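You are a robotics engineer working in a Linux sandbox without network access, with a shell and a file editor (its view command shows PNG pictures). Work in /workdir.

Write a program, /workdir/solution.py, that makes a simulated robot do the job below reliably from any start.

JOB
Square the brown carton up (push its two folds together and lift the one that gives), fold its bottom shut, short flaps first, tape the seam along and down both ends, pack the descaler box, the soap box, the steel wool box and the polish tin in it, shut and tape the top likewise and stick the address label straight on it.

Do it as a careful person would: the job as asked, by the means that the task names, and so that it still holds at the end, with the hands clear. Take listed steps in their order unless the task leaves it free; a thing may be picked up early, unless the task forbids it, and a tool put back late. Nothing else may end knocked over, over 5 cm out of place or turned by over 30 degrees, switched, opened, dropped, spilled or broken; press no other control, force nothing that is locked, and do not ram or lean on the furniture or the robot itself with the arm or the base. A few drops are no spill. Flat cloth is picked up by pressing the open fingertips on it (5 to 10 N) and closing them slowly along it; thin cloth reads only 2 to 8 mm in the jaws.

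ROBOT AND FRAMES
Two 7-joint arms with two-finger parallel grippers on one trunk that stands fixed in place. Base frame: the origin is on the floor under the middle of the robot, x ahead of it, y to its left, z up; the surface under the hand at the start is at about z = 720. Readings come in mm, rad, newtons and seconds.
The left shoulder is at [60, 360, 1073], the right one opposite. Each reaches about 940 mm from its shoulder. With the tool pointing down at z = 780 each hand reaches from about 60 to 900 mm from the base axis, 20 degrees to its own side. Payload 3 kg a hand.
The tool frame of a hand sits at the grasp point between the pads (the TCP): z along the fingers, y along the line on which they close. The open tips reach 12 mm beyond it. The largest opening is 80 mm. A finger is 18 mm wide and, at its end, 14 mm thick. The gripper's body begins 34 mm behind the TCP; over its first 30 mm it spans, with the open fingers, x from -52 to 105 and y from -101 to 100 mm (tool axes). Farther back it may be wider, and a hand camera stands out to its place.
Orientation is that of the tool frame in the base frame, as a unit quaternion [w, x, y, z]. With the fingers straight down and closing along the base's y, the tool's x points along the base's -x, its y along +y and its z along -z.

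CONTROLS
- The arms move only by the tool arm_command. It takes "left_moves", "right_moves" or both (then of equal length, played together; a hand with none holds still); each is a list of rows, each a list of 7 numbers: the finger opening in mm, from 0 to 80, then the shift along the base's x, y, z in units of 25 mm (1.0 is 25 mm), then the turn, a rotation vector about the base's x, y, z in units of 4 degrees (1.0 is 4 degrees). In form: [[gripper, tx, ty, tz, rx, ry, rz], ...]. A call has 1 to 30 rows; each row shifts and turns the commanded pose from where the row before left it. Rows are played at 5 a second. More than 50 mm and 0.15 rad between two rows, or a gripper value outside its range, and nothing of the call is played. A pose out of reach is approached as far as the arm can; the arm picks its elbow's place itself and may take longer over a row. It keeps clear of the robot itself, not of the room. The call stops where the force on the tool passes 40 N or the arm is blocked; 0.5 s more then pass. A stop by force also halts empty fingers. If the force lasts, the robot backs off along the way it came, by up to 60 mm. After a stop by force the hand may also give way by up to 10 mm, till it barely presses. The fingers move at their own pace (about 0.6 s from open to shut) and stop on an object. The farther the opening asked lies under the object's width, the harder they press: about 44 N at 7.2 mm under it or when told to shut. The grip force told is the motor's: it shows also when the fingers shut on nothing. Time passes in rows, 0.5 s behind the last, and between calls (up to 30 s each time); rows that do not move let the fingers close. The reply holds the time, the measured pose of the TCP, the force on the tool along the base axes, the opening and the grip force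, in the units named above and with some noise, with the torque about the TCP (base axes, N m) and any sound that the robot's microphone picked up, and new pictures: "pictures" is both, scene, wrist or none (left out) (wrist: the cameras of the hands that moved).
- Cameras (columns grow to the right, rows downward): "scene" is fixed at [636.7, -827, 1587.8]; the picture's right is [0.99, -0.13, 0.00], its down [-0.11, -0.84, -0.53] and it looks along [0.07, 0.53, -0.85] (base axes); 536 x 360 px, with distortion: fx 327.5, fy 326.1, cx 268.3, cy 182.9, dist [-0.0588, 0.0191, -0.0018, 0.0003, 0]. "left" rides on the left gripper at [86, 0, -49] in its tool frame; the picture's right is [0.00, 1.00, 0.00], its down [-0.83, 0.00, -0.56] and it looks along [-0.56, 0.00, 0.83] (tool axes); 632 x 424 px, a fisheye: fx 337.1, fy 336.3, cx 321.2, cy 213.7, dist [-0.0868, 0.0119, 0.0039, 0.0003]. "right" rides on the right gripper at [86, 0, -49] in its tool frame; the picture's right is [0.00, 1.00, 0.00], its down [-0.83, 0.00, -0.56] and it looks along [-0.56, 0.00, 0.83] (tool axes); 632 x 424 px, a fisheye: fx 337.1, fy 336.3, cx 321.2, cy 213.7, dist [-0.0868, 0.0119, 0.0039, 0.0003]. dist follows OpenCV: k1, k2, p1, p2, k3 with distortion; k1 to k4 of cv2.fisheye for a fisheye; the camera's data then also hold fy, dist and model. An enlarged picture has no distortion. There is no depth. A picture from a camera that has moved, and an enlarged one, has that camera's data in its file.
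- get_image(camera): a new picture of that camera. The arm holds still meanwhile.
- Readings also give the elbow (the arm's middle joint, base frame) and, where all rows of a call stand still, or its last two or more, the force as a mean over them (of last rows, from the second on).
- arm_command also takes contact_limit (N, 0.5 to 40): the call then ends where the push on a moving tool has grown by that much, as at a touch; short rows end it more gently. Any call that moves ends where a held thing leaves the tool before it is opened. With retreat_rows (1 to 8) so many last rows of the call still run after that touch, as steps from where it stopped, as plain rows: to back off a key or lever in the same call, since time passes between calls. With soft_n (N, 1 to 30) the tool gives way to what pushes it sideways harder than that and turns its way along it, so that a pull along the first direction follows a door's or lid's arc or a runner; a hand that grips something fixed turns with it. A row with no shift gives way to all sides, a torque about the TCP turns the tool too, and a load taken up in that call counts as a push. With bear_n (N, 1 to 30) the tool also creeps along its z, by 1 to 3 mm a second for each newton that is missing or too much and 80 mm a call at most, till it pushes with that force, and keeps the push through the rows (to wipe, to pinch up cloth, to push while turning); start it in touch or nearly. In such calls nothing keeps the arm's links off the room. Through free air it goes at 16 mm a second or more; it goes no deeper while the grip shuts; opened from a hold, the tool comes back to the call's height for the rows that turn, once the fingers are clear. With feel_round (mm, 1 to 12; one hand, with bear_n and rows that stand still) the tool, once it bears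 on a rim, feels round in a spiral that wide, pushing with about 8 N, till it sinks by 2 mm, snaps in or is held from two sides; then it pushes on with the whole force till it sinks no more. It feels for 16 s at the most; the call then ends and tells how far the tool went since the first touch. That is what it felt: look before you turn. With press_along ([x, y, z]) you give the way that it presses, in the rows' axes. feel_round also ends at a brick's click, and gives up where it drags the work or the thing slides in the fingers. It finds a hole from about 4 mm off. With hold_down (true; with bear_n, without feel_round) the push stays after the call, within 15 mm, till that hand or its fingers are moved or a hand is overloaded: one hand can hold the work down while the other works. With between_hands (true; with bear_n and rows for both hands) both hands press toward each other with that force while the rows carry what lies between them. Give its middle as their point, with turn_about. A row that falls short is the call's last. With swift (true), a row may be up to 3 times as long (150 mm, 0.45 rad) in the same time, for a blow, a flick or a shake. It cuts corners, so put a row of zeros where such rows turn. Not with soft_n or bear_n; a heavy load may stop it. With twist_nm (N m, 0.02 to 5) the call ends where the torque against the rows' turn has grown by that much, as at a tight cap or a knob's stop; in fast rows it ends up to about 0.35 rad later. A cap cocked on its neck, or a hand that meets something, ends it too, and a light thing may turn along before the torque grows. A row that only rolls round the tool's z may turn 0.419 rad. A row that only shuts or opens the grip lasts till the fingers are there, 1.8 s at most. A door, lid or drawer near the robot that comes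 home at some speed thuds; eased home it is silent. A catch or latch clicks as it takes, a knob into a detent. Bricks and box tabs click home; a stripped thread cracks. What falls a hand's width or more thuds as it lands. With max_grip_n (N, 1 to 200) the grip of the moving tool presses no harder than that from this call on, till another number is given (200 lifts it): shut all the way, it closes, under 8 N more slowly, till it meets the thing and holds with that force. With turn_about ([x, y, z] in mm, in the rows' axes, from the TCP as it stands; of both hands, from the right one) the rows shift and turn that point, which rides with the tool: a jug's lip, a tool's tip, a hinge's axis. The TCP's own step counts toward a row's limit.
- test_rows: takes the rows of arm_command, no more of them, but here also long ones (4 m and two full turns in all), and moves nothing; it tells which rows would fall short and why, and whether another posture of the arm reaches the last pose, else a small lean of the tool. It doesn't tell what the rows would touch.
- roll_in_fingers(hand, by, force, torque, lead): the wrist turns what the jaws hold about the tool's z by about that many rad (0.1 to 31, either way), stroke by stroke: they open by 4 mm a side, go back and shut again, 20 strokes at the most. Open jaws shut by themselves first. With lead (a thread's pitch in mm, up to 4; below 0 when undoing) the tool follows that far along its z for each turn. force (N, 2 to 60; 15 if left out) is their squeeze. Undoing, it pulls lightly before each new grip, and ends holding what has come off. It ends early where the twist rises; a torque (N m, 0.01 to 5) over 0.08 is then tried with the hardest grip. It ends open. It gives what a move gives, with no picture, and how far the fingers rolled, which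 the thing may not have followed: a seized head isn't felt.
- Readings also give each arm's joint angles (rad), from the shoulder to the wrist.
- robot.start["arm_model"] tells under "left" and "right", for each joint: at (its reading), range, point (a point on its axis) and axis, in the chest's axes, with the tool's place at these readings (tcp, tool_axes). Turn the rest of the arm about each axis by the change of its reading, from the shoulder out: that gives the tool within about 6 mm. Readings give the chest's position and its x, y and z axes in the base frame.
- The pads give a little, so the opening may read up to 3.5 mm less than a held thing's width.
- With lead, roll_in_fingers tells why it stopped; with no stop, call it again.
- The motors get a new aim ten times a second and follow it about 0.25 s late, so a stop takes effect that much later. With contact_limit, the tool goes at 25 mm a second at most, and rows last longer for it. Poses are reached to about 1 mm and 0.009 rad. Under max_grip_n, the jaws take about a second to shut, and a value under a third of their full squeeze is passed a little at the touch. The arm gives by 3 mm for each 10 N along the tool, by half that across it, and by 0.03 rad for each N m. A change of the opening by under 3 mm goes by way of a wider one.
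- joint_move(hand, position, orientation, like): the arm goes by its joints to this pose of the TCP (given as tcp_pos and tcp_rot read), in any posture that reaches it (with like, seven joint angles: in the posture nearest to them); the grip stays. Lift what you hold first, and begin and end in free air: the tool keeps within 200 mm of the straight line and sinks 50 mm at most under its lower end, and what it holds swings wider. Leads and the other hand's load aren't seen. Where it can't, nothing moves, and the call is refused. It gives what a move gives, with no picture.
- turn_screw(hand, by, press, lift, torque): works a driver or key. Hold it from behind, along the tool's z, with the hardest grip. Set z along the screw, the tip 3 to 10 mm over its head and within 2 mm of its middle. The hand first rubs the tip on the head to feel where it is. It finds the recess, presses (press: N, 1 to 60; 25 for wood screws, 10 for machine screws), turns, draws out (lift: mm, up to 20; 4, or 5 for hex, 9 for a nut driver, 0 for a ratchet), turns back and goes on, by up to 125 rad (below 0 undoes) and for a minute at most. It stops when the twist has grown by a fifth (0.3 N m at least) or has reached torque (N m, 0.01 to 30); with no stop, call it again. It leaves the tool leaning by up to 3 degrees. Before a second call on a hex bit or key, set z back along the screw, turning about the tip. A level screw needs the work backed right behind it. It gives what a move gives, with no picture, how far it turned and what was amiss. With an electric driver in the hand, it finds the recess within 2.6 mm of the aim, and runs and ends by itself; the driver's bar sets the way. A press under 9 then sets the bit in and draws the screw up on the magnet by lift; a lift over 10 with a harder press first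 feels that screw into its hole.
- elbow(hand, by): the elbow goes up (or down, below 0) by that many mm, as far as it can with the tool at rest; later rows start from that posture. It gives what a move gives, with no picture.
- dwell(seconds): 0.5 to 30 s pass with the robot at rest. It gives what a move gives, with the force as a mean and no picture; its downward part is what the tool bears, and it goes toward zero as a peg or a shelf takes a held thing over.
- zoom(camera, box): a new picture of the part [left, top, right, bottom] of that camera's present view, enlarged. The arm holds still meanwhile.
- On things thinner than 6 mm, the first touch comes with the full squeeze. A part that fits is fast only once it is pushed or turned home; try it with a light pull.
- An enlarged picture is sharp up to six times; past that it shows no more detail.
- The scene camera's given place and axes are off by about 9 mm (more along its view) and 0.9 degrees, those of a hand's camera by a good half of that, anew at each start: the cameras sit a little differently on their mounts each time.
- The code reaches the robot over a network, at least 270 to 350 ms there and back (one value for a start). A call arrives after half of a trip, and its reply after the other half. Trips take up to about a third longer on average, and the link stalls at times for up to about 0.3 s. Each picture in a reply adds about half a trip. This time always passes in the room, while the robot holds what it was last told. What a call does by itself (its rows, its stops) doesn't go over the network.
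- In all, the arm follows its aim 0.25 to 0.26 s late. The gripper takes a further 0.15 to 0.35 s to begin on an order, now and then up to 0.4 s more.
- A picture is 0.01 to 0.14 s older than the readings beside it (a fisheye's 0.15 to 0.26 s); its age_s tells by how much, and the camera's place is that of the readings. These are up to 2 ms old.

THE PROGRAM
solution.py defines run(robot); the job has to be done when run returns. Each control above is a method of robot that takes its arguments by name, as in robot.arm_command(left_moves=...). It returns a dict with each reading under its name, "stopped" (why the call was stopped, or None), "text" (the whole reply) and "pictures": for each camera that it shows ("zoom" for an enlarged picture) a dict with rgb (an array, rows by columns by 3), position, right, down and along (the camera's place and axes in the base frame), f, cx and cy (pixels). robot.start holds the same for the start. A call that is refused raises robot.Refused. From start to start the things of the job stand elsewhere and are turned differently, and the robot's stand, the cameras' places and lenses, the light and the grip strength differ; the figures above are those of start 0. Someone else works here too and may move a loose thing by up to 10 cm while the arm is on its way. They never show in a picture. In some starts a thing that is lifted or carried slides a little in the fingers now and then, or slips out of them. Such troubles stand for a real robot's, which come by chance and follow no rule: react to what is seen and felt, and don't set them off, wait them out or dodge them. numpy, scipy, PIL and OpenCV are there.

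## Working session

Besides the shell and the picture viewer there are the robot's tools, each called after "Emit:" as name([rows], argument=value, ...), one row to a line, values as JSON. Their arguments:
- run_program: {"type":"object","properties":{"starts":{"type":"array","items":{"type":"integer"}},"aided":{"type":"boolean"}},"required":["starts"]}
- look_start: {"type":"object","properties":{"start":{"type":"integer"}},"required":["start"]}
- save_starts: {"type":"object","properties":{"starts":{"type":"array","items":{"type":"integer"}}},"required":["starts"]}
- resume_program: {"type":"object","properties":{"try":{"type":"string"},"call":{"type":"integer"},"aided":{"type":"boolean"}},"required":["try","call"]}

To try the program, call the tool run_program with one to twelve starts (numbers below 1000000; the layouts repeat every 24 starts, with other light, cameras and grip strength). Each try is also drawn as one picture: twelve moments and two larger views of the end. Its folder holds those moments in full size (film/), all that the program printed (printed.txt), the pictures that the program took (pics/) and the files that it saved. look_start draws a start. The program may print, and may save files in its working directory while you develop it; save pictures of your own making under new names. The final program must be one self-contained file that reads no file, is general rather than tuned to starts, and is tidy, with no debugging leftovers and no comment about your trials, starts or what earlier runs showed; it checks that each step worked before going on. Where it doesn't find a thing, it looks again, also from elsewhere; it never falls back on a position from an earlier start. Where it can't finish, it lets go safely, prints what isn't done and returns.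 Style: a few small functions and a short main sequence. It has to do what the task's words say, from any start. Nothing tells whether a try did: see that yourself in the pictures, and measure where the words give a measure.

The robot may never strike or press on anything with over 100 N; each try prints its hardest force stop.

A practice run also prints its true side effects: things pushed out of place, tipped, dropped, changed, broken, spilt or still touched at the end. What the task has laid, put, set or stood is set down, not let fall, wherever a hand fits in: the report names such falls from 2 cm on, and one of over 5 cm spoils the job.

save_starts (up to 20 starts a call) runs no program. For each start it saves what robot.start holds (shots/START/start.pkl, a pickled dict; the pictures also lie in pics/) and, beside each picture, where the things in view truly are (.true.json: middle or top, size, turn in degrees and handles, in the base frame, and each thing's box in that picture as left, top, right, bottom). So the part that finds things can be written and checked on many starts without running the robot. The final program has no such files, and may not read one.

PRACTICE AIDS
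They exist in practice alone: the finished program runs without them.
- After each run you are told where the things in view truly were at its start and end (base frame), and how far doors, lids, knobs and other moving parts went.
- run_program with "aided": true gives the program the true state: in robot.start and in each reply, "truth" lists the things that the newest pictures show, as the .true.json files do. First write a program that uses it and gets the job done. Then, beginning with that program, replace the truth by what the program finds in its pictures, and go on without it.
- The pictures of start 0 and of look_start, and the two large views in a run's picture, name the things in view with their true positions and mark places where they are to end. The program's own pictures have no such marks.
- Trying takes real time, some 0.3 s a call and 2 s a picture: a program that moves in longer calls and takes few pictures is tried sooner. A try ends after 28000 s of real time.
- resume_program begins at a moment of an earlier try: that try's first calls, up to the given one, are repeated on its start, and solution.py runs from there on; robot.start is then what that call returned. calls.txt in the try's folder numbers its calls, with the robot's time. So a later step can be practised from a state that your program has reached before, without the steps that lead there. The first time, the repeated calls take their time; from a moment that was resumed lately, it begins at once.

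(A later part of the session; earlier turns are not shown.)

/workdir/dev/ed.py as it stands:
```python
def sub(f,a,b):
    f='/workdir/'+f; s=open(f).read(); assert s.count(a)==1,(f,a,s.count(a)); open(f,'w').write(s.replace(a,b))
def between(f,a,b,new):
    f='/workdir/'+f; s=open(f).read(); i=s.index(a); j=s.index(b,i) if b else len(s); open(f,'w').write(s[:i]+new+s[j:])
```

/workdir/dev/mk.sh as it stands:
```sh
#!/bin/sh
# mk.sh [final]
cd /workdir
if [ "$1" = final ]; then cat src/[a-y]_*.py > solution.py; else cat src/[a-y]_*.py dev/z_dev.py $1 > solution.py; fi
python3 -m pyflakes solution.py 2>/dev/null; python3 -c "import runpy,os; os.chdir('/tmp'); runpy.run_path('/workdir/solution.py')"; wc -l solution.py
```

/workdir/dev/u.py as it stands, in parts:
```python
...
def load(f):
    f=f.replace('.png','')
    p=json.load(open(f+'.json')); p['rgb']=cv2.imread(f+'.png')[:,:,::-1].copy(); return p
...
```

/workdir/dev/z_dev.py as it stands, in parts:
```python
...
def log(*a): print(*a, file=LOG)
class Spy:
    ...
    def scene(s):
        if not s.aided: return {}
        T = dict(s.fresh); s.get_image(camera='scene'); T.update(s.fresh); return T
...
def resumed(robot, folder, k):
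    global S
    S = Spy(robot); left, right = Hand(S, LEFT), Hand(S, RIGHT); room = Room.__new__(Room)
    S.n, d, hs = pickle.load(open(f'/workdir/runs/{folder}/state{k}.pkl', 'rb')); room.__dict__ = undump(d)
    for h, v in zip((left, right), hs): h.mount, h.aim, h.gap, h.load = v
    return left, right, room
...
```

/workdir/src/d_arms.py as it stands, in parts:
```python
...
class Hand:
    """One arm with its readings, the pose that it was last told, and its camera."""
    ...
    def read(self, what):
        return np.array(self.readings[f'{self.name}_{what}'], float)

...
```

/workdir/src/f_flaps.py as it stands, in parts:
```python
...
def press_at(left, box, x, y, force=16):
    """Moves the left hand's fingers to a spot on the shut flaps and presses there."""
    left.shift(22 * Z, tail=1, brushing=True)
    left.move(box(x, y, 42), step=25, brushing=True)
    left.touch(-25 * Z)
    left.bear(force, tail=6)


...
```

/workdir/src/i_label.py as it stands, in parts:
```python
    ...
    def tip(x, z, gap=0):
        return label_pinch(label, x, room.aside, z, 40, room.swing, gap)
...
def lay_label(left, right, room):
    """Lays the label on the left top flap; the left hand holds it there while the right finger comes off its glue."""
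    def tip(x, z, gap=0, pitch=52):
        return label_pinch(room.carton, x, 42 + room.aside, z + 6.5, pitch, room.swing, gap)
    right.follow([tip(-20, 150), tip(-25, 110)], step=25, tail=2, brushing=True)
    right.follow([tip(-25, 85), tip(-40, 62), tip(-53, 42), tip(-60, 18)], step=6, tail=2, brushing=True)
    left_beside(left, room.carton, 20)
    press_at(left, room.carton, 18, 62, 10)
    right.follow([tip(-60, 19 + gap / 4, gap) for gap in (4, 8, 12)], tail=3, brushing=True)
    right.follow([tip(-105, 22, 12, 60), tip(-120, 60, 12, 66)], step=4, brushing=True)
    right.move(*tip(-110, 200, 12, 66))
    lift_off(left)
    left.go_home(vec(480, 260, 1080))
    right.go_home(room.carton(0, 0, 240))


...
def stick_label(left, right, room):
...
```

```bash
cd /workdir; python3 - <<'E'
import pickle,glob,re
for r in sorted(glob.glob('runs/090_*')):
    n,d,h=pickle.load(open(r+'/state7.pkl','rb'))
    L=open(r+'/log.txt').read()
    t=L.split('===== 6')[1]
    print(r[-3:],[round(float(x),1) for x in d['carton'][1:]], re.findall(r'   shut (\([^)]*\))',t))
E
grep -n "def find_shut" -A32 src/*.py | cut -d- -f3- | cut -c1-170; grep -n "def tape_seam" -B2 -A40 src/g_tape.py
```

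```text
240 [632.0, -339.1, 818.0, 0.5] ['(632.0,-339.7/0.5 s0.63)', '(632.0,-339.1/0.5 s0.61)', '(631.6,-339.1/0.5 s0.62)', '(632.0,-339.1/0.6 s0.62)']
242 [635.8, -315.0, 818.0, -3.9] ['(635.8,-315.4/-4.1 s0.60)', '(635.8,-315.0/-3.9 s0.59)', '(634.2,-315.0/-4.1 s0.58)', '(634.2,-315.4/-4.1 s0.58)']
243 [629.4, -317.0, 818.0, -1.4] ['(629.0,-317.0/-1.3 s0.64)', '(629.4,-317.0/-1.4 s0.61)', '(629.4,-317.4/-1.3 s0.61)', '(629.0,-317.0/-1.3 s0.60)']
244 [631.0, -315.6, 818.0, 0.9] ['(631.4,-316.0/0.9 s0.66)', '(631.0,-315.6/0.9 s0.60)', '(630.4,-315.6/0.9 s0.63)', '(630.8,-315.2/0.9 s0.62)']
246 [633.6, -316.2, 818.0, -2.6] ['(634.0,-316.2/-2.6 s0.63)', '(633.6,-316.2/-2.6 s0.63)', '(633.6,-316.6/-2.6 s0.61)', '(633.6,-316.2/-2.6 s0.62)']
248 [638.8, -312.6, 818.0, 1.1] ['(638.8,-313.0/1.1 s0.60)', '(638.8,-312.6/1.1 s0.59)', '(636.8,-313.0/1.1 s0.58)', '(636.8,-313.4/1.1 s0.59)']
249 [638.4, -318.0, 818.0, -1.1] ['(638.4,-318.4/-1.1 s0.63)', '(638.4,-318.0/-1.1 s0.60)', '(637.4,-318.0/-1.1 s0.62)', '(637.8,-317.6/-1.1 s0.62)']
251 [636.6, -320.4, 818.0, -0.2] ['(637.0,-320.4/-0.4 s0.62)', '(636.6,-320.4/-0.2 s0.57)', '(636.2,-319.8/-0.2 s0.56)', '(636.6,-319.4/-0.4 s0.57)']
252 [641.6, -315.2, 818.0, 1.0] ['(641.6,-315.2/0.8 s0.64)', '(641.6,-315.2/1.0 s0.62)', '(641.2,-314.6/0.8 s0.63)', '(641.2,-314.6/0.8 s0.62)']
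253 [626.4, -316.8, 818.0, -3.7] ['(626.0,-317.2/-3.7 s0.64)', '(626.4,-316.8/-3.7 s0.61)', '(622.8,-318.2/-6.6 s0.61)', '(622.8,-317.8/-6.6 s0.59)']
255 [636.2, -318.0, 818.0, -1.2] ['(636.6,-318.4/-1.2 s0.60)', '(636.2,-318.0/-1.2 s0.60)', '(636.2,-318.4/-1.2 s0.58)', '(636.8,-318.0/-1.2 s0.59)']
257 [629.8, -313.2, 818.0, 0.2] ['(630.2,-313.2/0.2 s0.63)', '(629.8,-313.2/0.2 s0.62)', '(628.8,-312.8/-0.0 s0.62)', '(629.2,-312.8/-0.0 s0.61)']
src/f_flaps.py:25:def find_shut(right, guess):
    poses = [overhead(*guess(dx, dy, 240), guess.yaw - 90, 20) for dx, dy in ((0, 0), (-40, -40), (30, 30))]
    return seek(right, 'the shut carton', skewed(SHUT_CARTON, guess), guess, 20, 8, 0.3, poses)


def draw_in(right, room, box, angles):
    """Draws the open carton by its right flap to where both hands can work on it."""
    goal = room.workplace(box.origin[2])
    for _ in range(3):
        if box.near(goal, 20, 6) and box.origin[1] > min(-335, goal.origin[1] - 8):
            return box, angles
        right.move(box(0, -86.5, 125), box.axes @ DOWN, 36)
        if not right.touch(-50 * Z) and right.grip(1.5, 5):
            right.move(goal(0, -86.5, 75), DOWN, step=8, tail=2)
        right.release(36)
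        right.shift(80 * Z)
        box, angles = find_open(right, goal, angles)
    raise Failed('the carton does not come to its place')


def arc(radius, angle):
    return vec(radius * sin(angle), radius * cos(angle))


def fold_short(right, box, flap, start):
    """Draws a short flap in by its edge with the shut fingers; it springs back half of the way."""
    def tip(inward, height):
        return box(flap[0] * (121.5 - inward), -26.5, height + 12), box.axes @ CAMERA_LEFT, 0

    def edge(angle):
        inward, height = arc(85, angle) if angle <= 90 else arc(71, angle) + vec(14, 0)
        return tip(inward, height + np.interp(angle - start, (10, 35, 80), (-2.5, 0, 1.75)))
    right.move(*tip(*arc(85, start) + vec(0, 14)))
172-
173-
174:def tape_seam(left, right, room):
175-    """Tapes the seam that the left hand holds, and sees that the flaps then stay shut by themselves."""
176-    attempt('the tape does not take', lay_tape, left, right, room, tries=4)
177-    lift_off(left)
178-    attempt('the tape gun is not back in its place', gun_is_back, left, right, room)
179-    room.carton = find_shut(right, room.carton)
180-
181-
182-# ---------------------------------------------------------------- turning the carton over
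183-
184-def pinch_leg(left, right, room):
185-    """Pinches the right top flap from the near end, while the left hand keeps the carton from sliding."""
186-    box = room.carton
187-    axes, grasp = box.axes @ tool(X, Z), box(-107, -86.5, 744 - BOTTOM_UP)
188-    way = [vec(560, -680, 950), vec(465, -600, 920), grasp + vec(-55, -60, 156), grasp + vec(-50, -10, 86), grasp - 40 * axes[:, 2]]
189-    right.move(vec(620, -680, 1000), DOWN, 32)
190-    press_at(left, box, -30, 0, 20)
191-    right.jump(way[0], axes, [-1.8, 1.0, 0.9, 2.7, 2.3, 1.16, -0.63])
192-    right.follow([(position, axes, 32) for position in way[1:]], tail=2)
193-    right.move(grasp, step=6, tail=1)
194-    right.grip(1.5, 5)
195-    lift_off(left)
196-    if not right.load:
197-        right.release(32)
198-        right.follow([(position, axes, 32) for position in way[::-1]], brushing=True)
199-        right.go_home(vec(600, -680, 1050))
200-        room.carton = find_shut(right, box)
201-    return right.load
202-
203-
204-def turn_over(left, right, room):
205-    """Rolls the carton over onto its taped bottom."""
206-    attempt('a top flap was not caught', pinch_leg, left, right, room)
207-    left.go_home(vec(480, 260, 1080))
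208-    box, (start, axes) = room.carton, right.aim
209-    room.carton = room.workplace(UPRIGHT)
210-    start, end = start + 30 * Z, room.carton(-134, 92, 907 - UPRIGHT)
211-    right.follow([(start + (end - start) * t + Z * 40 * sin(180 * t), rot(Z, -box.yaw * t) @ rot(box.axes[:, 0], 180 * t) @ axes, 0)
212-                  for t in np.linspace(0, 1, 29)], tail=2)
213-    right.touch(-40 * Z)
214-    right.release(16)
```

```bash
cd /workdir; cat dev/x_slid.py | head -40; grep -n "def left_beside" -A32 src/f_flaps.py; cat src/d_arms.py
```

```text
def run(robot):
    left, right, room = resumed(robot, FOLDER, 2)
    right.aim, right.gap, right.load = right.pose(), 0, True
    _f = Hand.follow
    def follow(self, *a, **k):
        r = _f(self, *a, **k)
        if WATCH: t = S.scene().get('blue tape gun'); log('   gun', t and (t['centre'], t['yaw'], t['tilt']))
        return r
    Hand.follow = follow
    try:
        global WATCH
        WATCH = True
        gun = Gun(right, room.carton); lay_gun_down(gun); gun_is_back(left, right, room); WATCH = False
        room.carton = find_shut(right, room.carton)
        tape_seam(left, right, room)
    except Failed as e: log(e)
    except Exception: log(traceback.format_exc())
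FOLDER='086_start211'
104:def left_beside(left, box, x):
105-    position, axes, _ = on_long(box, left, x, 0, 60)
106-    left.move(gap=0)
107-    left.jump(position + vec(0, 100, 120), axes, [0.48, 0.75, 0.32, 1.46, 1.08, 0.57, 1.4])
108-
109-
110-def right_beside(right, box, x):
111-    position, axes, _ = on_long(box, right, x, 0, 60)
112-    right.move(box(x, -170, 200), box.axes @ DOWN, 0)
113-    right.follow([(position + 70 * Z, axes, 0), (position, axes, 0)])
114-
115-
116-def fold_long(box, places):
117-    """Folds long flaps down; places tells for each hand where along the seam it does so."""
118-    play({hand: [on_long(box, hand, x, 0, off) for off in (60, 25)] for hand, x in places.items()})
119-    play({hand: [on_long(box, hand, x, a) for a in range(-10, 91, 5)] for hand, x in places.items()}, tail=2, brushing=True)
120-
121-
122-def press_at(left, box, x, y, force=16):
123-    """Moves the left hand's fingers to a spot on the shut flaps and presses there."""
124-    left.shift(22 * Z, tail=1, brushing=True)
125-    left.move(box(x, y, 42), step=25, brushing=True)
126-    left.touch(-25 * Z)
127-    left.bear(force, tail=6)
128-
129-
130-def lift_off(left):
131-    left.follow([(left.aim[0] + offset, None, 0) for offset in (vec(0, 0, 30), vec(0, 200, 150))], brushing=True)
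132-
133-
134-def take_over(left, right, box, y):
135-    """Leaves both long flaps to the left hand, which presses on the seam."""
136-    right.bear(14, tail=6)


# ---------------------------------------------------------------- the arms

class Stopped(Failed):
    """A move that ended before its time."""


class Short(Stopped):
    """A move that ended at a pose out of reach."""


class Hand:
    """One arm with its readings, the pose that it was last told, and its camera."""

    def __init__(self, robot, name):
        self.robot, self.name, self.side = robot, name, 1 if name == LEFT else -1
        self.readings, self.heard, self.mount = dict(robot.start), '', np.zeros(6)
        self.aim, self.gap, self.load, self.view = self.pose(), 80, False, None

    def read(self, what):
        return np.array(self.readings[f'{self.name}_{what}'], float)

    def pose(self):
        return self.read('tcp_pos'), Rotation.from_quat(np.roll(self.read('tcp_rot'), -1)).as_matrix()

    def call(self, control, **arguments):
        self.readings.update(getattr(self.robot, control)(**arguments))

    def follow(self, path, **options):
        return play({self: path}, **options)

    def move(self, position=None, axes=None, gap=None, **options):
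        """Goes straight to a pose; a wide turn about the upright goes by way of the wrist's middle."""
        wide = axes is not None and axes[:2, 0] @ self.aim[1][:2, 0] < -0.3 and max(axes[2, 2], self.aim[1][2, 2]) < -0.5
        halfway = [((self.aim[0] + position) / 2, DOWN, gap)] if wide else []
        return self.follow(halfway + [(position, axes, gap)], **options)

    def shift(self, offset, **options):
        return self.move(self.aim[0] + offset, **options)

    def rise(self, height, **options):
        self.shift(Z * max(height - self.aim[0][2], 0), **options)

    def touch(self, offset, force=4, step=4):
        """Moves on till something is felt, and tells whether anything was."""
        return self.shift(offset, step=step, contact_limit=force)

    def bear(self, force, along=-Z, offset=0, **options):
        """Presses with a force, on the spot or while moving, and keeps it up afterwards."""
        self.shift(offset, bear_n=force, press_along=list(along), hold_down=True, **options)

    def grip(self, least, most, force=200):
        """Shuts the fingers and tells whether they hold something of the expected thickness."""
        self.move(gap=0, tail=5, max_grip_n=force)
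        self.load = bool(least < self.read('opening') < most)
        return self.load

    def release(self, gap):
        self.load = False
        self.move(gap=min(gap, 80), tail=3, brushing=True)

    def withdraw(self):
        """Sets down what the hand still holds and backs away."""
        if self.load:
            self.touch(Z * (TABLE + 25 - self.aim[0][2]))
        self.release(self.read('opening') + 12)
        with contextlib.suppress(Short):
            self.shift(-45 * self.aim[1][:, 2], step=15, brushing=True)
        with contextlib.suppress(Short):
            self.rise(1020 if self.aim[1][2, 2] < -0.5 else 890, brushing=True)

    def back_off(self):
        self.withdraw()
        self.go_home(vec(560, self.aim[0][1], 1080))

    def jump(self, position, axes, like):
        """Goes to a pose by the joints, in the posture nearest to a given one, or else in a straight line."""
        try:
            self.call('joint_move', hand=self.name, position=list(position), like=like,
                      orientation=list(np.roll(Rotation.from_matrix(axes).as_quat(), 1)))
        except self.robot.Refused:
            self.move(position, axes, tail=1)
        self.aim = self.pose()
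        if self.readings['stopped']:
            raise Stopped(self.readings['stopped'])

    def wait(self, seconds):
        self.call('dwell', seconds=seconds)

    def go_home(self, position):
        self.jump(position, DOWN, [0.44, 0.44, 0.07, 1.6, 0, 1.1, 0.5] if self.side > 0 else [-0.6, 0.2, 0, 1.7, 0, 1.1, -0.5])

    def travel(self, position, axes, gap=None):
        """Moves through free air; an arm that has wound itself up on the way is unwound first."""
        try:
            self.move(position, axes, gap, tail=1)
        except Short:
            if self.reaches(position, axes) and not self.load:
                self.go_home(vec(560, self.aim[0][1], 1080))
                self.move(position, axes, gap, tail=1)

    def look(self, position=None, axes=None):
        if position is not None:
            with contextlib.suppress(Short):
                self.travel(position, axes, None if self.load else 80)
        self.call('get_image', camera=self.name)
        self.view = View(self.readings['pictures'][self.name], self.mount)
        return self.view

    def reaches(self, position, axes, spare=0):
        return np.linalg.norm(position - 207 * axes[:, 2] - vec(60, 360 * self.side, 1073)) < 785 - spare


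def row(before, after):
    """The command that leads from one (position, axes) to the next (position, axes, gap)."""
    turn = np.degrees(Rotation.from_matrix(after[1] @ before[1].T).as_rotvec())
    return [float(after[2]), *((after[0] - before[0]) / 25).tolist(), *(turn / 4).tolist()]


def in_steps(paths, step):
    """Cuts the hands' paths of (position, axes, gap) into equally many short steps; None keeps a value."""
    steps = {hand: [(*hand.aim, hand.gap)] for hand in paths}
    for goals in zip(*paths.values()):
        goals = {hand: [old if new is None else new for old, new in zip(steps[hand][-1], goal)]
                 for hand, goal in zip(paths, goals)}
        turns = {hand: Rotation.from_matrix(goals[hand][1] @ steps[hand][-1][1].T).as_rotvec() for hand in paths}
        count = int(max(max(np.linalg.norm(goals[hand][0] - steps[hand][-1][0]) / step, np.linalg.norm(turns[hand]) / 0.14)
                        for hand in paths) - 1e-6) + 1
        for hand, (position, _, gap) in goals.items():
            start, axes, _ = steps[hand][-1]
            steps[hand] += [(start + (position - start) * t, Rotation.from_rotvec(turns[hand] * t).as_matrix() @ axes, gap)
                            for t in np.arange(1, count + 1) / count]
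    return {hand: poses[1:] for hand, poses in steps.items()}


def play(paths, step=45, tail=0, brushing=False, **options):
    """Moves the hands along their paths together and tells whether a touch that was asked for ended it.

    Brushing fingers may lose what they touch and go on; any other stop raises Stopped."""
    steps = {hand: poses + poses[-1:] * tail for hand, poses in in_steps(paths, step).items()}
    first = next(iter(paths))
    while steps[first]:
        moves = {f'{hand.name}_moves': [row(a, b) for a, b in zip([hand.aim] + poses, poses[:30])] for hand, poses in steps.items()}
        reply = first.robot.arm_command(**moves, **options)
        stopped, short = reply['stopped'] or '', ''.join(re.findall(r'\w+ hand out of reach.*', reply['text']))
        done, lost = int(re.search(r'row (\d+)|$', stopped + short).group(1) or 30), 'left the tool' in stopped
        for hand, poses in steps.items():
            hand.readings.update(reply)
            hand.heard += ''.join(re.findall(r'heard:.*', reply['text']))
            *hand.aim, hand.gap = poses[:done][-1]
            at_rest = tail and len(poses) <= 30 and np.linalg.norm(hand.read('contact_force')) < 2
            if stopped or at_rest or 'bear_n' in options or f'{hand.name} hand' in short:
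                hand.aim = hand.pose()
            hand.load &= not (lost and f'{hand.name} hand' in stopped)
        if lost and brushing:
            return play({hand: poses[done:] or poses[-1:] for hand, poses in steps.items()}, step, 0, brushing, **options)
        if stopped and (lost or 'contact_limit' not in options):
            raise Stopped(stopped)
        if short and not stopped and any(np.linalg.norm(poses[-1][0] - hand.aim[0]) > 15 for hand, poses in steps.items()):
            raise Short(short)
        if stopped or short:
            return bool(stopped)
        steps = {hand: poses[30:] for hand, poses in steps.items()}
    return False


def attempt(what, step, left, right, *arguments, tries=3):
    """Repeats a step till it reports success; after a move that was stopped the right hand backs away first."""
    for _ in range(tries):
        try:
            if step(left, right, *arguments):
                return
        except Stopped:
            right.back_off()
    raise Failed(what)
```

```bash
cd /workdir; cat > dev/x_skew.py <<'E'
def run(robot):
    global WATCH
    left, right, room = resumed(robot, '090_start253', 7)
    _f = Hand.follow
    WATCH = False
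    def follow(self, *a, **k):
        r = _f(self, *a, **k)
        if WATCH:
            T = S.scene(); t = T.get('address label'); c = T.get('brown carton')
            log('      label', t and (t['centre'], t['yaw'], t['tilt']), 'carton', c and (c['centre'], c['yaw']))
        return r
    Hand.follow = follow
    _l = lay_label
    def watched(*a):
        global WATCH
        log('aside', room.aside, room.swing); WATCH = True; _l(*a); WATCH = False
    globals()['lay_label'] = watched
    try: stick_label(left, right, room)
    except Failed as e: log(e)
    except Exception: log(traceback.format_exc())
E
sh dev/mk.sh dev/x_skew.py
```

```text
1653 solution.py
```

Emit:
resume_program(try="090_start253", call=383, aided=true)

```text
start 253: the program ran to its end; ended at 1054 s after 61 calls; force stops 0; side effects: none; picture: runs/091_start253/film.png
truly, at the start (base frame, mm): brown carton middle [701.0, -289.0, 722.0], turned -76.0 degrees; descaler box middle [739.0, 72.0, 751.0], turned -2.0 degrees; brown carton inside top [658.0, -300.0, 808.0], turned -76.0 degrees; soap box middle [629.0, 75.0, 742.0], turned -2.0 degrees; steel wool box middle [736.0, -20.0, 747.0], turned -2.0 degrees; polish tin middle [626.0, -17.0, 741.0], turned -92.0 degrees; address label middle [882.0, 62.0, 795.0], turned -100.0 degrees; brown carton left bottom flap middle [606.0, -277.0, 729.0], turned to 0.0 degrees (shut 90.0, open 0.0); brown carton front bottom flap middle [610.0, -312.0, 722.0], turned to 0.0 degrees (shut 90.0, open 0.0); brown carton back bottom flap middle [652.0, -476.0, 732.0], turned to 0.0 degrees (shut 90.0, open 0.0); brown carton left wall middle [693.0, -255.0, 729.0], turned to 2.0 degrees (shut 90.0, open 0.0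); brown carton back wall middle [743.0, -454.0, 732.0], turned to 178.0 degrees (shut 90.0, open 0.0); brown carton left top flap middle [780.0, -233.0, 729.0], turned to 0.0 degrees (shut 90.0, open 0.0); brown carton front top flap middle [792.0, -266.0, 722.0], turned to 0.0 degrees (shut 90.0, open 0.0); brown carton back top flap middle [834.0, -431.0, 732.0], turned to 0.0 degrees (shut 90.0, open 0.0)
truly, at the end (base frame, mm): brown carton middle [629.0, -230.0, 772.0], turned -4.0 degrees; descaler box middle [634.0, -287.0, 780.0], turned 85.0 degrees; brown carton inside top [624.0, -316.0, 728.0], turned -4.0 degrees; soap box middle [634.0, -282.0, 739.0], turned 86.0 degrees; steel wool box middle [720.0, -292.0, 748.0], turned 87.0 degrees; polish tin middle [626.0, -361.0, 739.0], turned 175.0 degrees; address label middle [600.0, -270.0, 825.0], turned -91.0 degrees; brown carton front top flap middle [626.0, -273.0, 823.0], turned to 89.7 degrees (shut 90.0, open 0.0); brown carton back top flap middle [627.0, -360.0, 823.0], turned to 89.7 degrees (shut 90.0, open 0.0); brown carton right top flap middle [705.0, -323.0, 819.0], turned to 89.7 degrees (shut 90.0, open 0.0); brown carton left top flap middle [548.0, -310.0, 817.0], turned to 93.0 degrees (shut 90.0, open 0.0); brown carton back wall middle [625.0, -403.0, 772.0], turned to 92.1 degrees (shut 90.0, open 0.0); brown carton left wall middle [505.0, -309.0, 772.0], turned to 87.9 degrees (shut 90.0, open 0.0); brown carton right wall middle [748.0, -324.0, 772.0], turned to 87.9 degrees (shut 90.0, open 0.0); brown carton front bottom flap middle [626.0, -273.0, 722.0], turned to 90.0 degrees (shut 90.0, open 0.0); brown carton back bottom flap middle [627.0, -360.0, 722.0], turned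 to 90.0 degrees (shut 90.0, open 0.0)
truly, parts that move: brown carton left bottom flap turns from 90 (shut) to 0 (open) degrees: 0 at the start, 0 to 157.3 on the way, 89.7 at the end; brown carton front bottom flap turns from 90 (shut) to 0 (open) degrees: 0 at the start, 0 to 90.4 on the way, 90 at the end; brown carton back bottom flap turns from 90 (shut) to 0 (open) degrees: 0 at the start, -3 to 90 on the way, 90 at the end; brown carton left wall turns from 90 (shut) to 0 (open) degrees: 2 at the start, 2 to 133 on the way, 87.9 at the end; brown carton back wall turns from 90 (shut) to 0 (open) degrees: 178 at the start, 47 to 178 on the way, 92.1 at the end; brown carton left top flap turns from 90 (shut) to 0 (open) degrees: 0 at the start, 0 to 158.3 on the way, 93 at the end; brown carton front top flap turns from 90 (shut) to 0 (open) degrees: 0 at the start, -0.9 to 90.4 on the way, 89.7 at the end; brown carton back top flap turns from 90 (shut) to 0 (open) degrees: 0 at the start, -7.3 to 90.3 on the way, 89.7 at the end
```

```bash
cd /workdir; sed -e 's/  */ /g' -e 's/ q\[[^]]*\]//' runs/091_start253/log.txt | cut -c1-150 | head -45
```

```text
384 948s stick_label:1469 J l[481,260,1080] F[0,-1,1] M[0.0,0.0,0.0] g0.2 
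385 952s peel_label/find_label:574 r[682,2,1019] F[1,0,0] M[0.0,-0.0,-0.0] g80.4 
 label (882.2,60.8/-9.8 s0.87) ([882.0, 62.0, 795.0], -100.0, 0, [794.0, 796.0])
 ERR(0.2,-1.2/0.2)
 brightness 214.88235657148448
387 954s stick_label/peel_label:1428 r[659,-219,1041] F[0,0,1] M[-0.0,-0.0,-0.0] g39.9 
388 957s stick_label/peel_label:1429 J r[701,-197,1002] F[-1,0,0] M[-0.0,0.0,-0.0] g39.9 
389 960s stick_label/peel_label:1430 r[787,52,808] F[0,1,0] M[0.0,-0.0,0.0] g39.9 
390 963s stick_label/peel_label:1431 r[839,44,805] F[0,0,-1] M[0.0,0.0,0.0] g39.9 
391 966s stick_label/peel_label:1432 r[838,44,815] F[0,0,1] M[-0.3,-0.5,-0.0] g0.1 
392 969s stick_label/peel_label:1433 r[808,50,875] F[0,0,-1] M[-0.0,-0.0,-0.0] g0.1 
393 971s stick_label/peel_label:1434 r[762,57,944] F[1,0,0] M[-0.0,0.0,-0.0] g0.1 
 brightness 75.29157460038421
aside -22 8
395 977s watched/lay_label:1446 r[597,-296,945] F[1,0,0] M[0.0,0.0,0.0] g0.1 
 label ([623.0, -272.0, 900.0], -87.0, 61) carton ([629.0, -230.0, 772.0], -4.0)
397 982s watched/lay_label:1447 r[562,-294,857] F[0,0,0] M[-0.0,0.0,-0.0] g0.1 TXT ['right hand out of reach, approached as far as the arm can: row 19
 label ([608.0, -270.0, 844.0], -92.0, 11) carton ([629.0, -230.0, 772.0], -4.0)
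399 984s lay_label/left_beside:881 l[480,260,1080] F[0,0,0] M[-0.0,0.0,-0.0] g0.2 
 label ([608.0, -270.0, 844.0], -92.0, 11) carton ([629.0, -230.0, 772.0], -4.0)
401 987s lay_label/left_beside:882 J l[657,-56,1020] F[1,0,0] M[-0.0,0.0,-0.0] g0.2 
402 988s lay_label/press_at:899 l[657,-55,1043] F[0,1,0] M[0.0,-0.0,0.0] g0.2 
 label ([608.0, -270.0, 844.0], -92.0, 10) carton ([629.0, -230.0, 772.0], -4.0)
404 992s lay_label/press_at:900 l[649,-256,860] F[0,0,1] M[-0.0,-0.0,0.0] g0.2 
 label ([608.0, -270.0, 844.0], -92.0, 10) carton ([629.0, -230.0, 772.0], -4.0)
406 994s lay_label/press_at:901 l[648,-257,840] F[0,1,2] M[0.0,-0.0,-0.0] g0.2 touch 
 label ([608.0, -270.0, 844.0], -92.0, 11) carton ([629.0, -230.0, 772.0], -4.0)
408 997s lay_label/press_at:902 B l[650,-257,840] F[1,1,8] M[-0.0,0.0,-0.0] g0.2 
 label ([607.0, -270.0, 844.0], -91.0, 11) carton ([629.0, -230.0, 772.0], -4.0)
410 1000s watched/lay_label:1450 r[562,-295,858] F[0,0,0] M[0.0,0.0,0.0] g12.2 
 label ([605.0, -270.0, 843.0], -91.0, 20) carton ([629.0, -230.0, 772.0], -4.0)
412 1006s watched/lay_label:1451 r[503,-290,897] F[0,0,0] M[0.0,0.0,-0.0] g12.2 
 label ([600.0, -270.0, 827.0], -91.0, 4) carton ([629.0, -230.0, 772.0], -4.0)
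414 1009s watched/lay_label:1452 r[512,-290,1035] F[0,-1,0] M[0.0,0.0,-0.0] g12.2 
 label ([600.0, -270.0, 827.0], -91.0, 4) carton ([629.0, -230.0, 772.0], -4.0)
416 1011s lay_label/lift_off:906 l[648,-56,984] F[0,-1,-1] M[0.0,0.0,0.0] g0.2 
 label ([600.0, -270.0, 825.0], -91.0, 0) carton ([629.0, -230.0, 772.0], -4.0)
418 1014s watched/lay_label:1454 J l[480,261,1080] F[-1,1,0] M[0.0,0.0,0.0] g0.2 
419 1019s watched/lay_label:1455 J r[626,-317,1058] F[0,0,0] M[0.0,-0.0,-0.0] g12.2 
420 1022s find_laid_label/find_shut:802 r[626,-317,1057] F[1,1,1] M[-0.0,0.0,-0.0] g80.0 
 shut (626.0,-316.8/-3.7 s0.62) ([629.0, -230.0, 772.0], -4.0, 90) {'backT': 90, 'frontT': 90, 'rightT': 90, 'leftT': 93, 'backwall': 92, 'backB': 90,
 ERR(-0.1,-0.3/0.3)
423 1024s stick_label/find_laid_label:1462 r[627,-296,1019] F[0,0,0] M[-0.0,0.0,0.0] g80.0 
 label (599.4,-270.2/-1.3 s0.86) ([600.0, -270.0, 825.0], -91.0, 0, [825.0, 826.0])
 ERR(-0.6,-0.2/-0.3)
```

```bash
cd /workdir; grep -E "^397" runs/091_start253/log.txt; grep -l "lay_label.*out of reach" runs/0[89]*/log.txt; grep -n "^LABEL" -A6 src/c_things.py; grep -hE "peel_label:1432" runs/090_*/log.txt | cut -c1-120
python3 - <<'E'
exec(open('dev/ed.py').read())
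s=open('src/i_label.py').read()
s=s.replace("press_at(left, room.carton, 18, 62, 10)","press_at(left, room.carton, 18, 62 + room.aside, 10)")
open('src/i_label.py','w').write(s)
E
sh dev/mk.sh dev/x_skew.py
```

```text
397 982s watched/lay_label:1447  r[562,-294,857] F[0,0,0] M[-0.0,0.0,-0.0] g0.1 q[-0.0,0.4,0.1,2.7,0.0,-0.6,-1.5]  TXT ['right hand out of reach, approached as far as the arm can: row 19 (row 19: joint 6 at its end (1 is at the shoulder); short by 5.0 mm and 0.0 rad)']
runs/084_start145/log.txt
runs/084_start151/log.txt
runs/084_start153/log.txt
runs/084_start158/log.txt
runs/084_start169/log.txt
runs/084_start182/log.txt
runs/086_start195/log.txt
runs/091_start253/log.txt
23:LABEL, LABEL_HEIGHT = rectangle(114, 76, 0), 795.0
24-BOARD, BOARD_TOP = rectangle(220, 170, 6), 726.0
25-BASKET, BASKET_TOP = rectangle(498, 288, 85), 805.0
26-
27-# The goods' sizes, ranges of hue and least saturations.
28-TIN, STEEL_WOOL, SOAP, DESCALER = 'polish tin', 'steel wool box', 'soap box', 'descaler box'
29-GOODS = {TIN: ((54, 54, 31), (340, 374), 0.3), STEEL_WOOL: ((90, 50, 42), (37, 66), 0.6),
384 969s stick_label/peel_label:1432  r[834,-82,816] F[-1,0,0] M[-0.0,-0.0,0.0] g0.4  
368 945s stick_label/peel_label:1432  r[823,8,817] F[0,1,-1] M[0.0,0.0,-0.0] g0.2  
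394 995s stick_label/peel_label:1432  r[868,43,814] F[-4,-3,-1] M[-0.0,-0.0,0.0] g0.3  
368 938s stick_label/peel_label:1432  r[833,-69,818] F[-1,1,0] M[-0.0,0.0,0.0] g0.2  
383 967s stick_label/peel_label:1432  r[813,69,820] F[0,0,-1] M[-0.0,0.0,0.0] g0.1  
402 1030s stick_label/peel_label:1432  r[822,66,817] F[-2,0,-1] M[0.0,0.0,0.0] g0.4  
389 996s stick_label/peel_label:1432  r[816,99,817] F[0,0,0] M[-0.0,0.0,-0.1] g0.5  
374 956s stick_label/peel_label:1432  r[855,-30,816] F[0,0,-1] M[0.2,0.0,0.0] g0.3  
369 938s stick_label/peel_label:1432  r[826,58,816] F[1,1,0] M[0.0,-0.0,0.0] g0.4  
391 966s stick_label/peel_label:1432  r[838,45,817] F[0,0,0] M[0.0,-0.0,0.0] g0.6  
366 940s stick_label/peel_label:1432  r[849,55,816] F[-1,0,0] M[0.0,0.0,0.0] g0.3  
393 990s stick_label/peel_label:1432  r[861,-42,816] F[-2,-2,0] M[-0.0,0.0,-0.0] g0.4  
1653 solution.py
```

Emit:
resume_program(try="090_start253", call=383, aided=true)

```text
start 253: the program ran to its end; ended at 1057 s after 61 calls; force stops 0; side effects: none; picture: runs/092_start253/film.png
truly, at the start (base frame, mm): brown carton middle [701.0, -289.0, 722.0], turned -76.0 degrees; descaler box middle [739.0, 72.0, 751.0], turned -2.0 degrees; brown carton inside top [658.0, -300.0, 808.0], turned -76.0 degrees; soap box middle [629.0, 75.0, 742.0], turned -2.0 degrees; steel wool box middle [736.0, -20.0, 747.0], turned -2.0 degrees; polish tin middle [626.0, -17.0, 741.0], turned -92.0 degrees; address label middle [882.0, 62.0, 795.0], turned -100.0 degrees; brown carton left bottom flap middle [606.0, -277.0, 729.0], turned to 0.0 degrees (shut 90.0, open 0.0); brown carton front bottom flap middle [610.0, -312.0, 722.0], turned to 0.0 degrees (shut 90.0, open 0.0); brown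 carton back bottom flap middle [652.0, -476.0, 732.0], turned to 0.0 degrees (shut 90.0, open 0.0); brown carton left wall middle [693.0, -255.0, 729.0], turned to 2.0 degrees (shut 90.0, open 0.0); brown carton back wall middle [743.0, -454.0, 732.0], turned to 178.0 degrees (shut 90.0, open 0.0); brown carton left top flap middle [780.0, -233.0, 729.0], turned to 0.0 degrees (shut 90.0, open 0.0); brown carton front top flap middle [792.0, -266.0, 722.0], turned to 0.0 degrees (shut 90.0, open 0.0); brown carton back top flap middle [834.0, -431.0, 732.0], turned to 0.0 degrees (shut 90.0, open 0.0)
truly, at the end (base frame, mm): brown carton middle [627.0, -230.0, 772.0], turned -4.0 degrees; address label middle [598.0, -272.0, 825.0], turned -94.0 degrees; brown carton front top flap middle [624.0, -273.0, 823.0], turned to 89.7 degrees (shut 90.0, open 0.0); brown carton back top flap middle [625.0, -360.0, 823.0], turned to 89.7 degrees (shut 90.0, open 0.0); brown carton right top flap middle [703.0, -323.0, 819.0], turned to 89.7 degrees (shut 90.0, open 0.0); brown carton left top flap middle [546.0, -310.0, 817.0], turned to 93.0 degrees (shut 90.0, open 0.0); brown carton back wall middle [622.0, -403.0, 772.0], turned to 92.1 degrees (shut 90.0, open 0.0); brown carton left wall middle [503.0, -309.0, 772.0], turned to 87.9 degrees (shut 90.0, open 0.0); brown carton right wall middle [746.0, -324.0, 772.0], turned to 87.9 degrees (shut 90.0, open 0.0); orange t-shirt middle [678.0, 315.0, 751.0]; grey board middle [682.0, 29.0, 723.0], turned -92.0 degrees
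truly, parts that move: brown carton left bottom flap turns from 90 (shut) to 0 (open) degrees: 0 at the start, 0 to 0 on the way, 0 at the end; brown carton front bottom flap turns from 90 (shut) to 0 (open) degrees: 0 at the start, 0 to 0 on the way, 0 at the end; brown carton back bottom flap turns from 90 (shut) to 0 (open) degrees: 0 at the start, 0 to 0 on the way, 0 at the end; brown carton left wall turns from 90 (shut) to 0 (open) degrees: 2 at the start, 2 to 87.9 on the way, 87.9 at the end; brown carton back wall turns from 90 (shut) to 0 (open) degrees: 178 at the start, 92.1 to 178 on the way, 92.1 at the end; brown carton left top flap turns from 90 (shut) to 0 (open) degrees: 0 at the start, 0 to 93 on the way, 93 at the end; brown carton front top flap turns from 90 (shut) to 0 (open) degrees: 0 at the start, 0 to 89.7 on the way, 89.7 at the end; brown carton back top flap turns from 90 (shut) to 0 (open) degrees: 0 at the start, 0 to 89.9 on the way, 89.7 at the end
```

```bash
cd /workdir; sed -e 's/  */ /g' -e 's/ q\[[^]]*\]//' runs/092_start253/log.txt | cut -c1-150 | sed -n '9,45p'
```

```text
390 964s stick_label/peel_label:1431 r[840,44,805] F[0,0,0] M[0.0,0.0,-0.0] g40.0 
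391 968s stick_label/peel_label:1432 r[838,44,817] F[-2,0,0] M[0.0,0.0,0.0] g0.5 
392 971s stick_label/peel_label:1433 r[808,49,872] F[-1,1,0] M[0.0,0.0,0.0] g0.5 
393 973s stick_label/peel_label:1434 r[762,56,942] F[0,0,0] M[0.0,0.0,0.0] g0.5 
 brightness 70.49867082918115
aside -22 8
395 980s watched/lay_label:1446 r[596,-295,945] F[0,-1,-1] M[0.0,0.0,0.0] g0.5 
 label ([621.0, -272.0, 901.0], -88.0, 60) carton ([629.0, -230.0, 772.0], -4.0)
397 985s watched/lay_label:1447 r[561,-295,852] F[1,0,1] M[-0.0,-0.0,-0.0] g0.5 
 label ([606.0, -273.0, 842.0], -94.0, 2) carton ([628.0, -230.0, 772.0], -4.0)
399 986s lay_label/left_beside:881 l[480,260,1080] F[0,0,0] M[-0.0,0.0,-0.0] g0.1 
 label ([606.0, -273.0, 842.0], -94.0, 2) carton ([628.0, -230.0, 772.0], -4.0)
401 989s lay_label/left_beside:882 J l[657,-56,1020] F[0,0,0] M[0.0,0.0,0.0] g0.1 
402 991s lay_label/press_at:899 l[658,-55,1043] F[0,1,0] M[-0.0,0.0,0.0] g0.1 
 label ([606.0, -273.0, 842.0], -94.0, 3) carton ([628.0, -230.0, 772.0], -4.0)
404 994s lay_label/press_at:900 l[647,-279,861] F[0,-1,0] M[0.0,0.0,0.0] g0.1 
 label ([606.0, -273.0, 842.0], -94.0, 3) carton ([628.0, -230.0, 772.0], -4.0)
406 997s lay_label/press_at:901 l[647,-279,842] F[0,0,0] M[0.0,0.0,0.0] g0.1 touch 
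 label ([605.0, -273.0, 842.0], -94.0, 5) carton ([628.0, -230.0, 772.0], -4.0)
408 1000s lay_label/press_at:902 B l[648,-279,840] F[3,0,9] M[0.0,0.1,-0.1] g0.1 
 label ([605.0, -273.0, 842.0], -94.0, 5) carton ([627.0, -230.0, 772.0], -4.0)
410 1002s watched/lay_label:1450 r[560,-294,856] F[0,0,0] M[-0.0,0.0,0.0] g12.1 
 label ([605.0, -273.0, 842.0], -94.0, 5) carton ([627.0, -230.0, 772.0], -4.0)
412 1008s watched/lay_label:1451 r[502,-290,896] F[0,0,-1] M[0.0,-0.0,-0.0] g12.1 
 label ([598.0, -272.0, 826.0], -94.0, 2) carton ([627.0, -230.0, 772.0], -4.0)
414 1010s watched/lay_label:1452 r[513,-289,1034] F[-1,-1,0] M[0.0,0.0,-0.0] g12.1 
 label ([598.0, -272.0, 826.0], -94.0, 2) carton ([627.0, -230.0, 772.0], -4.0)
416 1014s lay_label/lift_off:906 l[646,-79,984] F[0,0,0] M[-0.0,-0.0,-0.0] g0.1 
 label ([598.0, -272.0, 825.0], -94.0, 0) carton ([627.0, -230.0, 772.0], -4.0)
418 1017s watched/lay_label:1454 J l[480,260,1080] F[0,-1,1] M[-0.0,-0.0,0.0] g0.1 
419 1022s watched/lay_label:1455 J r[626,-317,1058] F[0,1,0] M[-0.0,0.0,0.0] g12.1 
420 1025s find_laid_label/find_shut:802 r[626,-316,1058] F[0,0,0] M[0.0,0.0,0.0] g80.0 
 shut (624.0,-316.8/-3.9 s0.59) ([627.0, -230.0, 772.0], -4.0, 90) {'frontT': 90, 'backT': 90, 'rightT': 90, 'leftT': 93, 'backwall': 92}
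 ERR(-0.1,-0.3/0.1)
423 1028s stick_label/find_laid_label:1462 r[626,-298,1018] F[0,-1,0] M[0.0,-0.0,0.0] g80.0 
 label (596.9,-272.1/-3.9 s0.86) ([598.0, -272.0, 825.0], -94.0, 0, [825.0, 826.0])
 ERR(-1.1,-0.1/0.1)
```

```bash
cd /workdir; python3 - <<'E'
s=open('src/i_label.py').read()
s=s.replace("tip(-53, 42), tip(-60, 18)]","tip(-52, 42), tip(-57, 18)]").replace("tip(-60, 19 + gap / 4, gap)","tip(-57, 19 + gap / 4, gap)")
open('src/i_label.py','w').write(s)
E
sh dev/mk.sh dev/x_skew.py
```

```text
1653 solution.py
```

Emit:
resume_program(try="090_start253", call=383, aided=true)

```text
start 253: the program ran to its end; ended at 1056 s after 61 calls; force stops 0; side effects: none; picture: runs/093_start253/film.png
truly, at the start (base frame, mm): brown carton middle [701.0, -289.0, 722.0], turned -76.0 degrees; descaler box middle [739.0, 72.0, 751.0], turned -2.0 degrees; brown carton inside top [658.0, -300.0, 808.0], turned -76.0 degrees; soap box middle [629.0, 75.0, 742.0], turned -2.0 degrees; steel wool box middle [736.0, -20.0, 747.0], turned -2.0 degrees; polish tin middle [626.0, -17.0, 741.0], turned -92.0 degrees; address label middle [882.0, 62.0, 795.0], turned -100.0 degrees; brown carton left bottom flap middle [606.0, -277.0, 729.0], turned to 0.0 degrees (shut 90.0, open 0.0); brown carton front bottom flap middle [610.0, -312.0, 722.0], turned to 0.0 degrees (shut 90.0, open 0.0); brown carton back bottom flap middle [652.0, -476.0, 732.0], turned to 0.0 degrees (shut 90.0, open 0.0); brown carton left wall middle [693.0, -255.0, 729.0], turned to 2.0 degrees (shut 90.0, open 0.0); brown carton back wall middle [743.0, -454.0, 732.0], turned to 178.0 degrees (shut 90.0, open 0.0); brown carton left top flap middle [780.0, -233.0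, 729.0], turned to 0.0 degrees (shut 90.0, open 0.0); brown carton front top flap middle [792.0, -266.0, 722.0], turned to 0.0 degrees (shut 90.0, open 0.0); brown carton back top flap middle [834.0, -431.0, 732.0], turned to 0.0 degrees (shut 90.0, open 0.0)
truly, at the end (base frame, mm): brown carton middle [628.0, -229.0, 772.0], turned -4.0 degrees; address label middle [599.0, -271.0, 825.0], turned -90.0 degrees; brown carton front top flap middle [626.0, -272.0, 823.0], turned to 89.7 degrees (shut 90.0, open 0.0); brown carton back top flap middle [626.0, -360.0, 823.0], turned to 89.7 degrees (shut 90.0, open 0.0); brown carton right top flap middle [705.0, -322.0, 819.0], turned to 89.7 degrees (shut 90.0, open 0.0); brown carton left top flap middle [548.0, -310.0, 817.0], turned to 93.0 degrees (shut 90.0, open 0.0); brown carton back wall middle [624.0, -403.0, 772.0], turned to 92.1 degrees (shut 90.0, open 0.0); brown carton left wall middle [504.0, -308.0, 772.0], turned to 87.9 degrees (shut 90.0, open 0.0); brown carton right wall middle [748.0, -324.0, 772.0], turned to 87.9 degrees (shut 90.0, open 0.0); orange t-shirt middle [678.0, 315.0, 751.0]; grey board middle [682.0, 29.0, 723.0], turned -92.0 degrees
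truly, parts that move: brown carton left bottom flap turns from 90 (shut) to 0 (open) degrees: 0 at the start, 0 to 0 on the way, 0 at the end; brown carton front bottom flap turns from 90 (shut) to 0 (open) degrees: 0 at the start, 0 to 0 on the way, 0 at the end; brown carton back bottom flap turns from 90 (shut) to 0 (open) degrees: 0 at the start, 0 to 0 on the way, 0 at the end; brown carton left wall turns from 90 (shut) to 0 (open) degrees: 2 at the start, 2 to 87.9 on the way, 87.9 at the end; brown carton back wall turns from 90 (shut) to 0 (open) degrees: 178 at the start, 92.1 to 178 on the way, 92.1 at the end; brown carton left top flap turns from 90 (shut) to 0 (open) degrees: 0 at the start, 0 to 93 on the way, 93 at the end; brown carton front top flap turns from 90 (shut) to 0 (open) degrees: 0 at the start, 0 to 89.7 on the way, 89.7 at the end; brown carton back top flap turns from 90 (shut) to 0 (open) degrees: 0 at the start, 0 to 89.9 on the way, 89.7 at the end
```

```bash
cd /workdir; sed -e 's/  */ /g' -e 's/ q\[[^]]*\]//' runs/093_start253/log.txt | cut -c1-130 | sed -n '9,45p'; sh dev/mk.sh final; diff solution.py dev/final_v1.py
```

```text
390 963s stick_label/peel_label:1431 r[840,44,805] F[0,0,-1] M[0.0,0.0,0.0] g39.9 
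391 966s stick_label/peel_label:1432 r[839,44,817] F[0,0,0] M[0.0,0.0,0.0] g0.1 
392 969s stick_label/peel_label:1433 r[808,49,873] F[0,0,0] M[-0.0,0.0,-0.0] g0.1 
393 971s stick_label/peel_label:1434 r[762,56,942] F[0,1,1] M[0.0,-0.0,-0.0] g0.1 
 brightness 70.48333213583237
aside -22 8
395 977s watched/lay_label:1446 r[597,-295,944] F[0,0,0] M[-0.0,0.0,-0.0] g0.1 
 label ([620.0, -273.0, 903.0], -87.0, 60) carton ([629.0, -230.0, 772.0], -4.0)
397 983s watched/lay_label:1447 r[564,-294,854] F[1,-1,0] M[0.0,-0.1,0.0] g0.1 
 label ([608.0, -272.0, 843.0], -90.0, 9) carton ([629.0, -230.0, 772.0], -4.0)
399 984s lay_label/left_beside:881 l[480,260,1080] F[1,0,0] M[-0.0,0.0,0.0] g0.1 
 label ([608.0, -272.0, 843.0], -90.0, 9) carton ([629.0, -230.0, 772.0], -4.0)
401 987s lay_label/left_beside:882 J l[658,-55,1020] F[1,0,0] M[-0.0,0.0,-0.0] g0.1 
402 988s lay_label/press_at:899 l[658,-56,1042] F[0,1,0] M[-0.0,0.0,0.0] g0.1 
 label ([608.0, -272.0, 843.0], -90.0, 9) carton ([629.0, -230.0, 772.0], -4.0)
404 992s lay_label/press_at:900 l[648,-277,861] F[0,0,1] M[0.0,0.0,0.0] g0.1 
 label ([607.0, -272.0, 843.0], -90.0, 9) carton ([629.0, -230.0, 772.0], -4.0)
406 995s lay_label/press_at:901 l[646,-277,841] F[0,1,1] M[0.0,-0.0,-0.0] g0.1 touch 
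 label ([605.0, -272.0, 843.0], -90.0, 9) carton ([629.0, -230.0, 772.0], -4.0)
408 997s lay_label/press_at:902 B l[648,-278,840] F[1,0,9] M[-0.0,0.0,-0.0] g0.1 
 label ([605.0, -271.0, 844.0], -91.0, 10) carton ([629.0, -230.0, 772.0], -4.0)
410 1000s watched/lay_label:1450 r[564,-294,856] F[0,0,0] M[0.0,0.0,0.0] g12.2 
 label ([603.0, -272.0, 844.0], -90.0, 16) carton ([629.0, -230.0, 772.0], -4.0)
412 1006s watched/lay_label:1451 r[502,-290,895] F[0,-1,0] M[0.1,0.0,0.0] g12.2 
 label ([600.0, -272.0, 826.0], -90.0, 3) carton ([629.0, -230.0, 772.0], -4.0)
414 1011s watched/lay_label:1452 r[513,-289,1034] F[0,1,-1] M[-0.0,-0.0,0.0] g12.2 
 label ([599.0, -271.0, 826.0], -90.0, 2) carton ([628.0, -229.0, 772.0], -4.0)
416 1013s lay_label/lift_off:906 l[646,-77,984] F[0,1,0] M[-0.0,0.0,-0.0] g0.1 
 label ([599.0, -271.0, 825.0], -90.0, 0) carton ([628.0, -229.0, 772.0], -4.0)
418 1016s watched/lay_label:1454 J l[480,260,1080] F[0,1,0] M[-0.0,-0.0,-0.0] g0.1 
419 1021s watched/lay_label:1455 J r[626,-317,1058] F[0,0,0] M[0.0,0.0,-0.0] g12.2 
420 1024s find_laid_label/find_shut:802 r[626,-317,1058] F[0,0,0] M[0.0,0.0,0.0] g80.0 
 shut (625.4,-315.8/-3.9 s0.61) ([628.0, -229.0, 772.0], -4.0, 90) {'backT': 90, 'frontT': 90, 'rightT': 90, 'leftT': 93, 'backwal
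 ERR(0.3,-0.3/0.1)
423 1027s stick_label/find_laid_label:1462 r[627,-296,1018] F[0,0,0] M[0.0,-0.0,-0.0] g80.0 
 label (598.7,-271.1/-0.3 s0.86) ([599.0, -271.0, 825.0], -90.0, 0, [825.0, 826.0])
 ERR(-0.3,-0.1/-0.3)
1501 solution.py
1447c1447
<     right.follow([tip(-25, 85), tip(-40, 62), tip(-52, 42), tip(-57, 18)], step=6, tail=2, brushing=True)
---
>     right.follow([tip(-25, 85), tip(-40, 62), tip(-53, 42), tip(-60, 18)], step=6, tail=2, brushing=True)
1449,1450c1449,1450
<     press_at(left, room.carton, 18, 62 + room.aside, 10)
<     right.follow([tip(-57, 19 + gap / 4, gap) for gap in (4, 8, 12)], tail=3, brushing=True)
---
>     press_at(left, room.carton, 18, 62, 10)
>     right.follow([tip(-60, 19 + gap / 4, gap) for gap in (4, 8, 12)], tail=3, brushing=True)
```

```bash
cd /workdir; python3 - <<'E'
s=open('src/i_label.py').read()
s=s.replace("tip(-52, 42), tip(-57, 18)]","tip(-53, 42), tip(-62, 18)]").replace("tip(-57, 19 + gap / 4, gap)","tip(-62, 19 + gap / 4, gap)")
open('src/i_label.py','w').write(s)
E
sh dev/mk.sh dev/x_skew.py
```

```text
1653 solution.py
```

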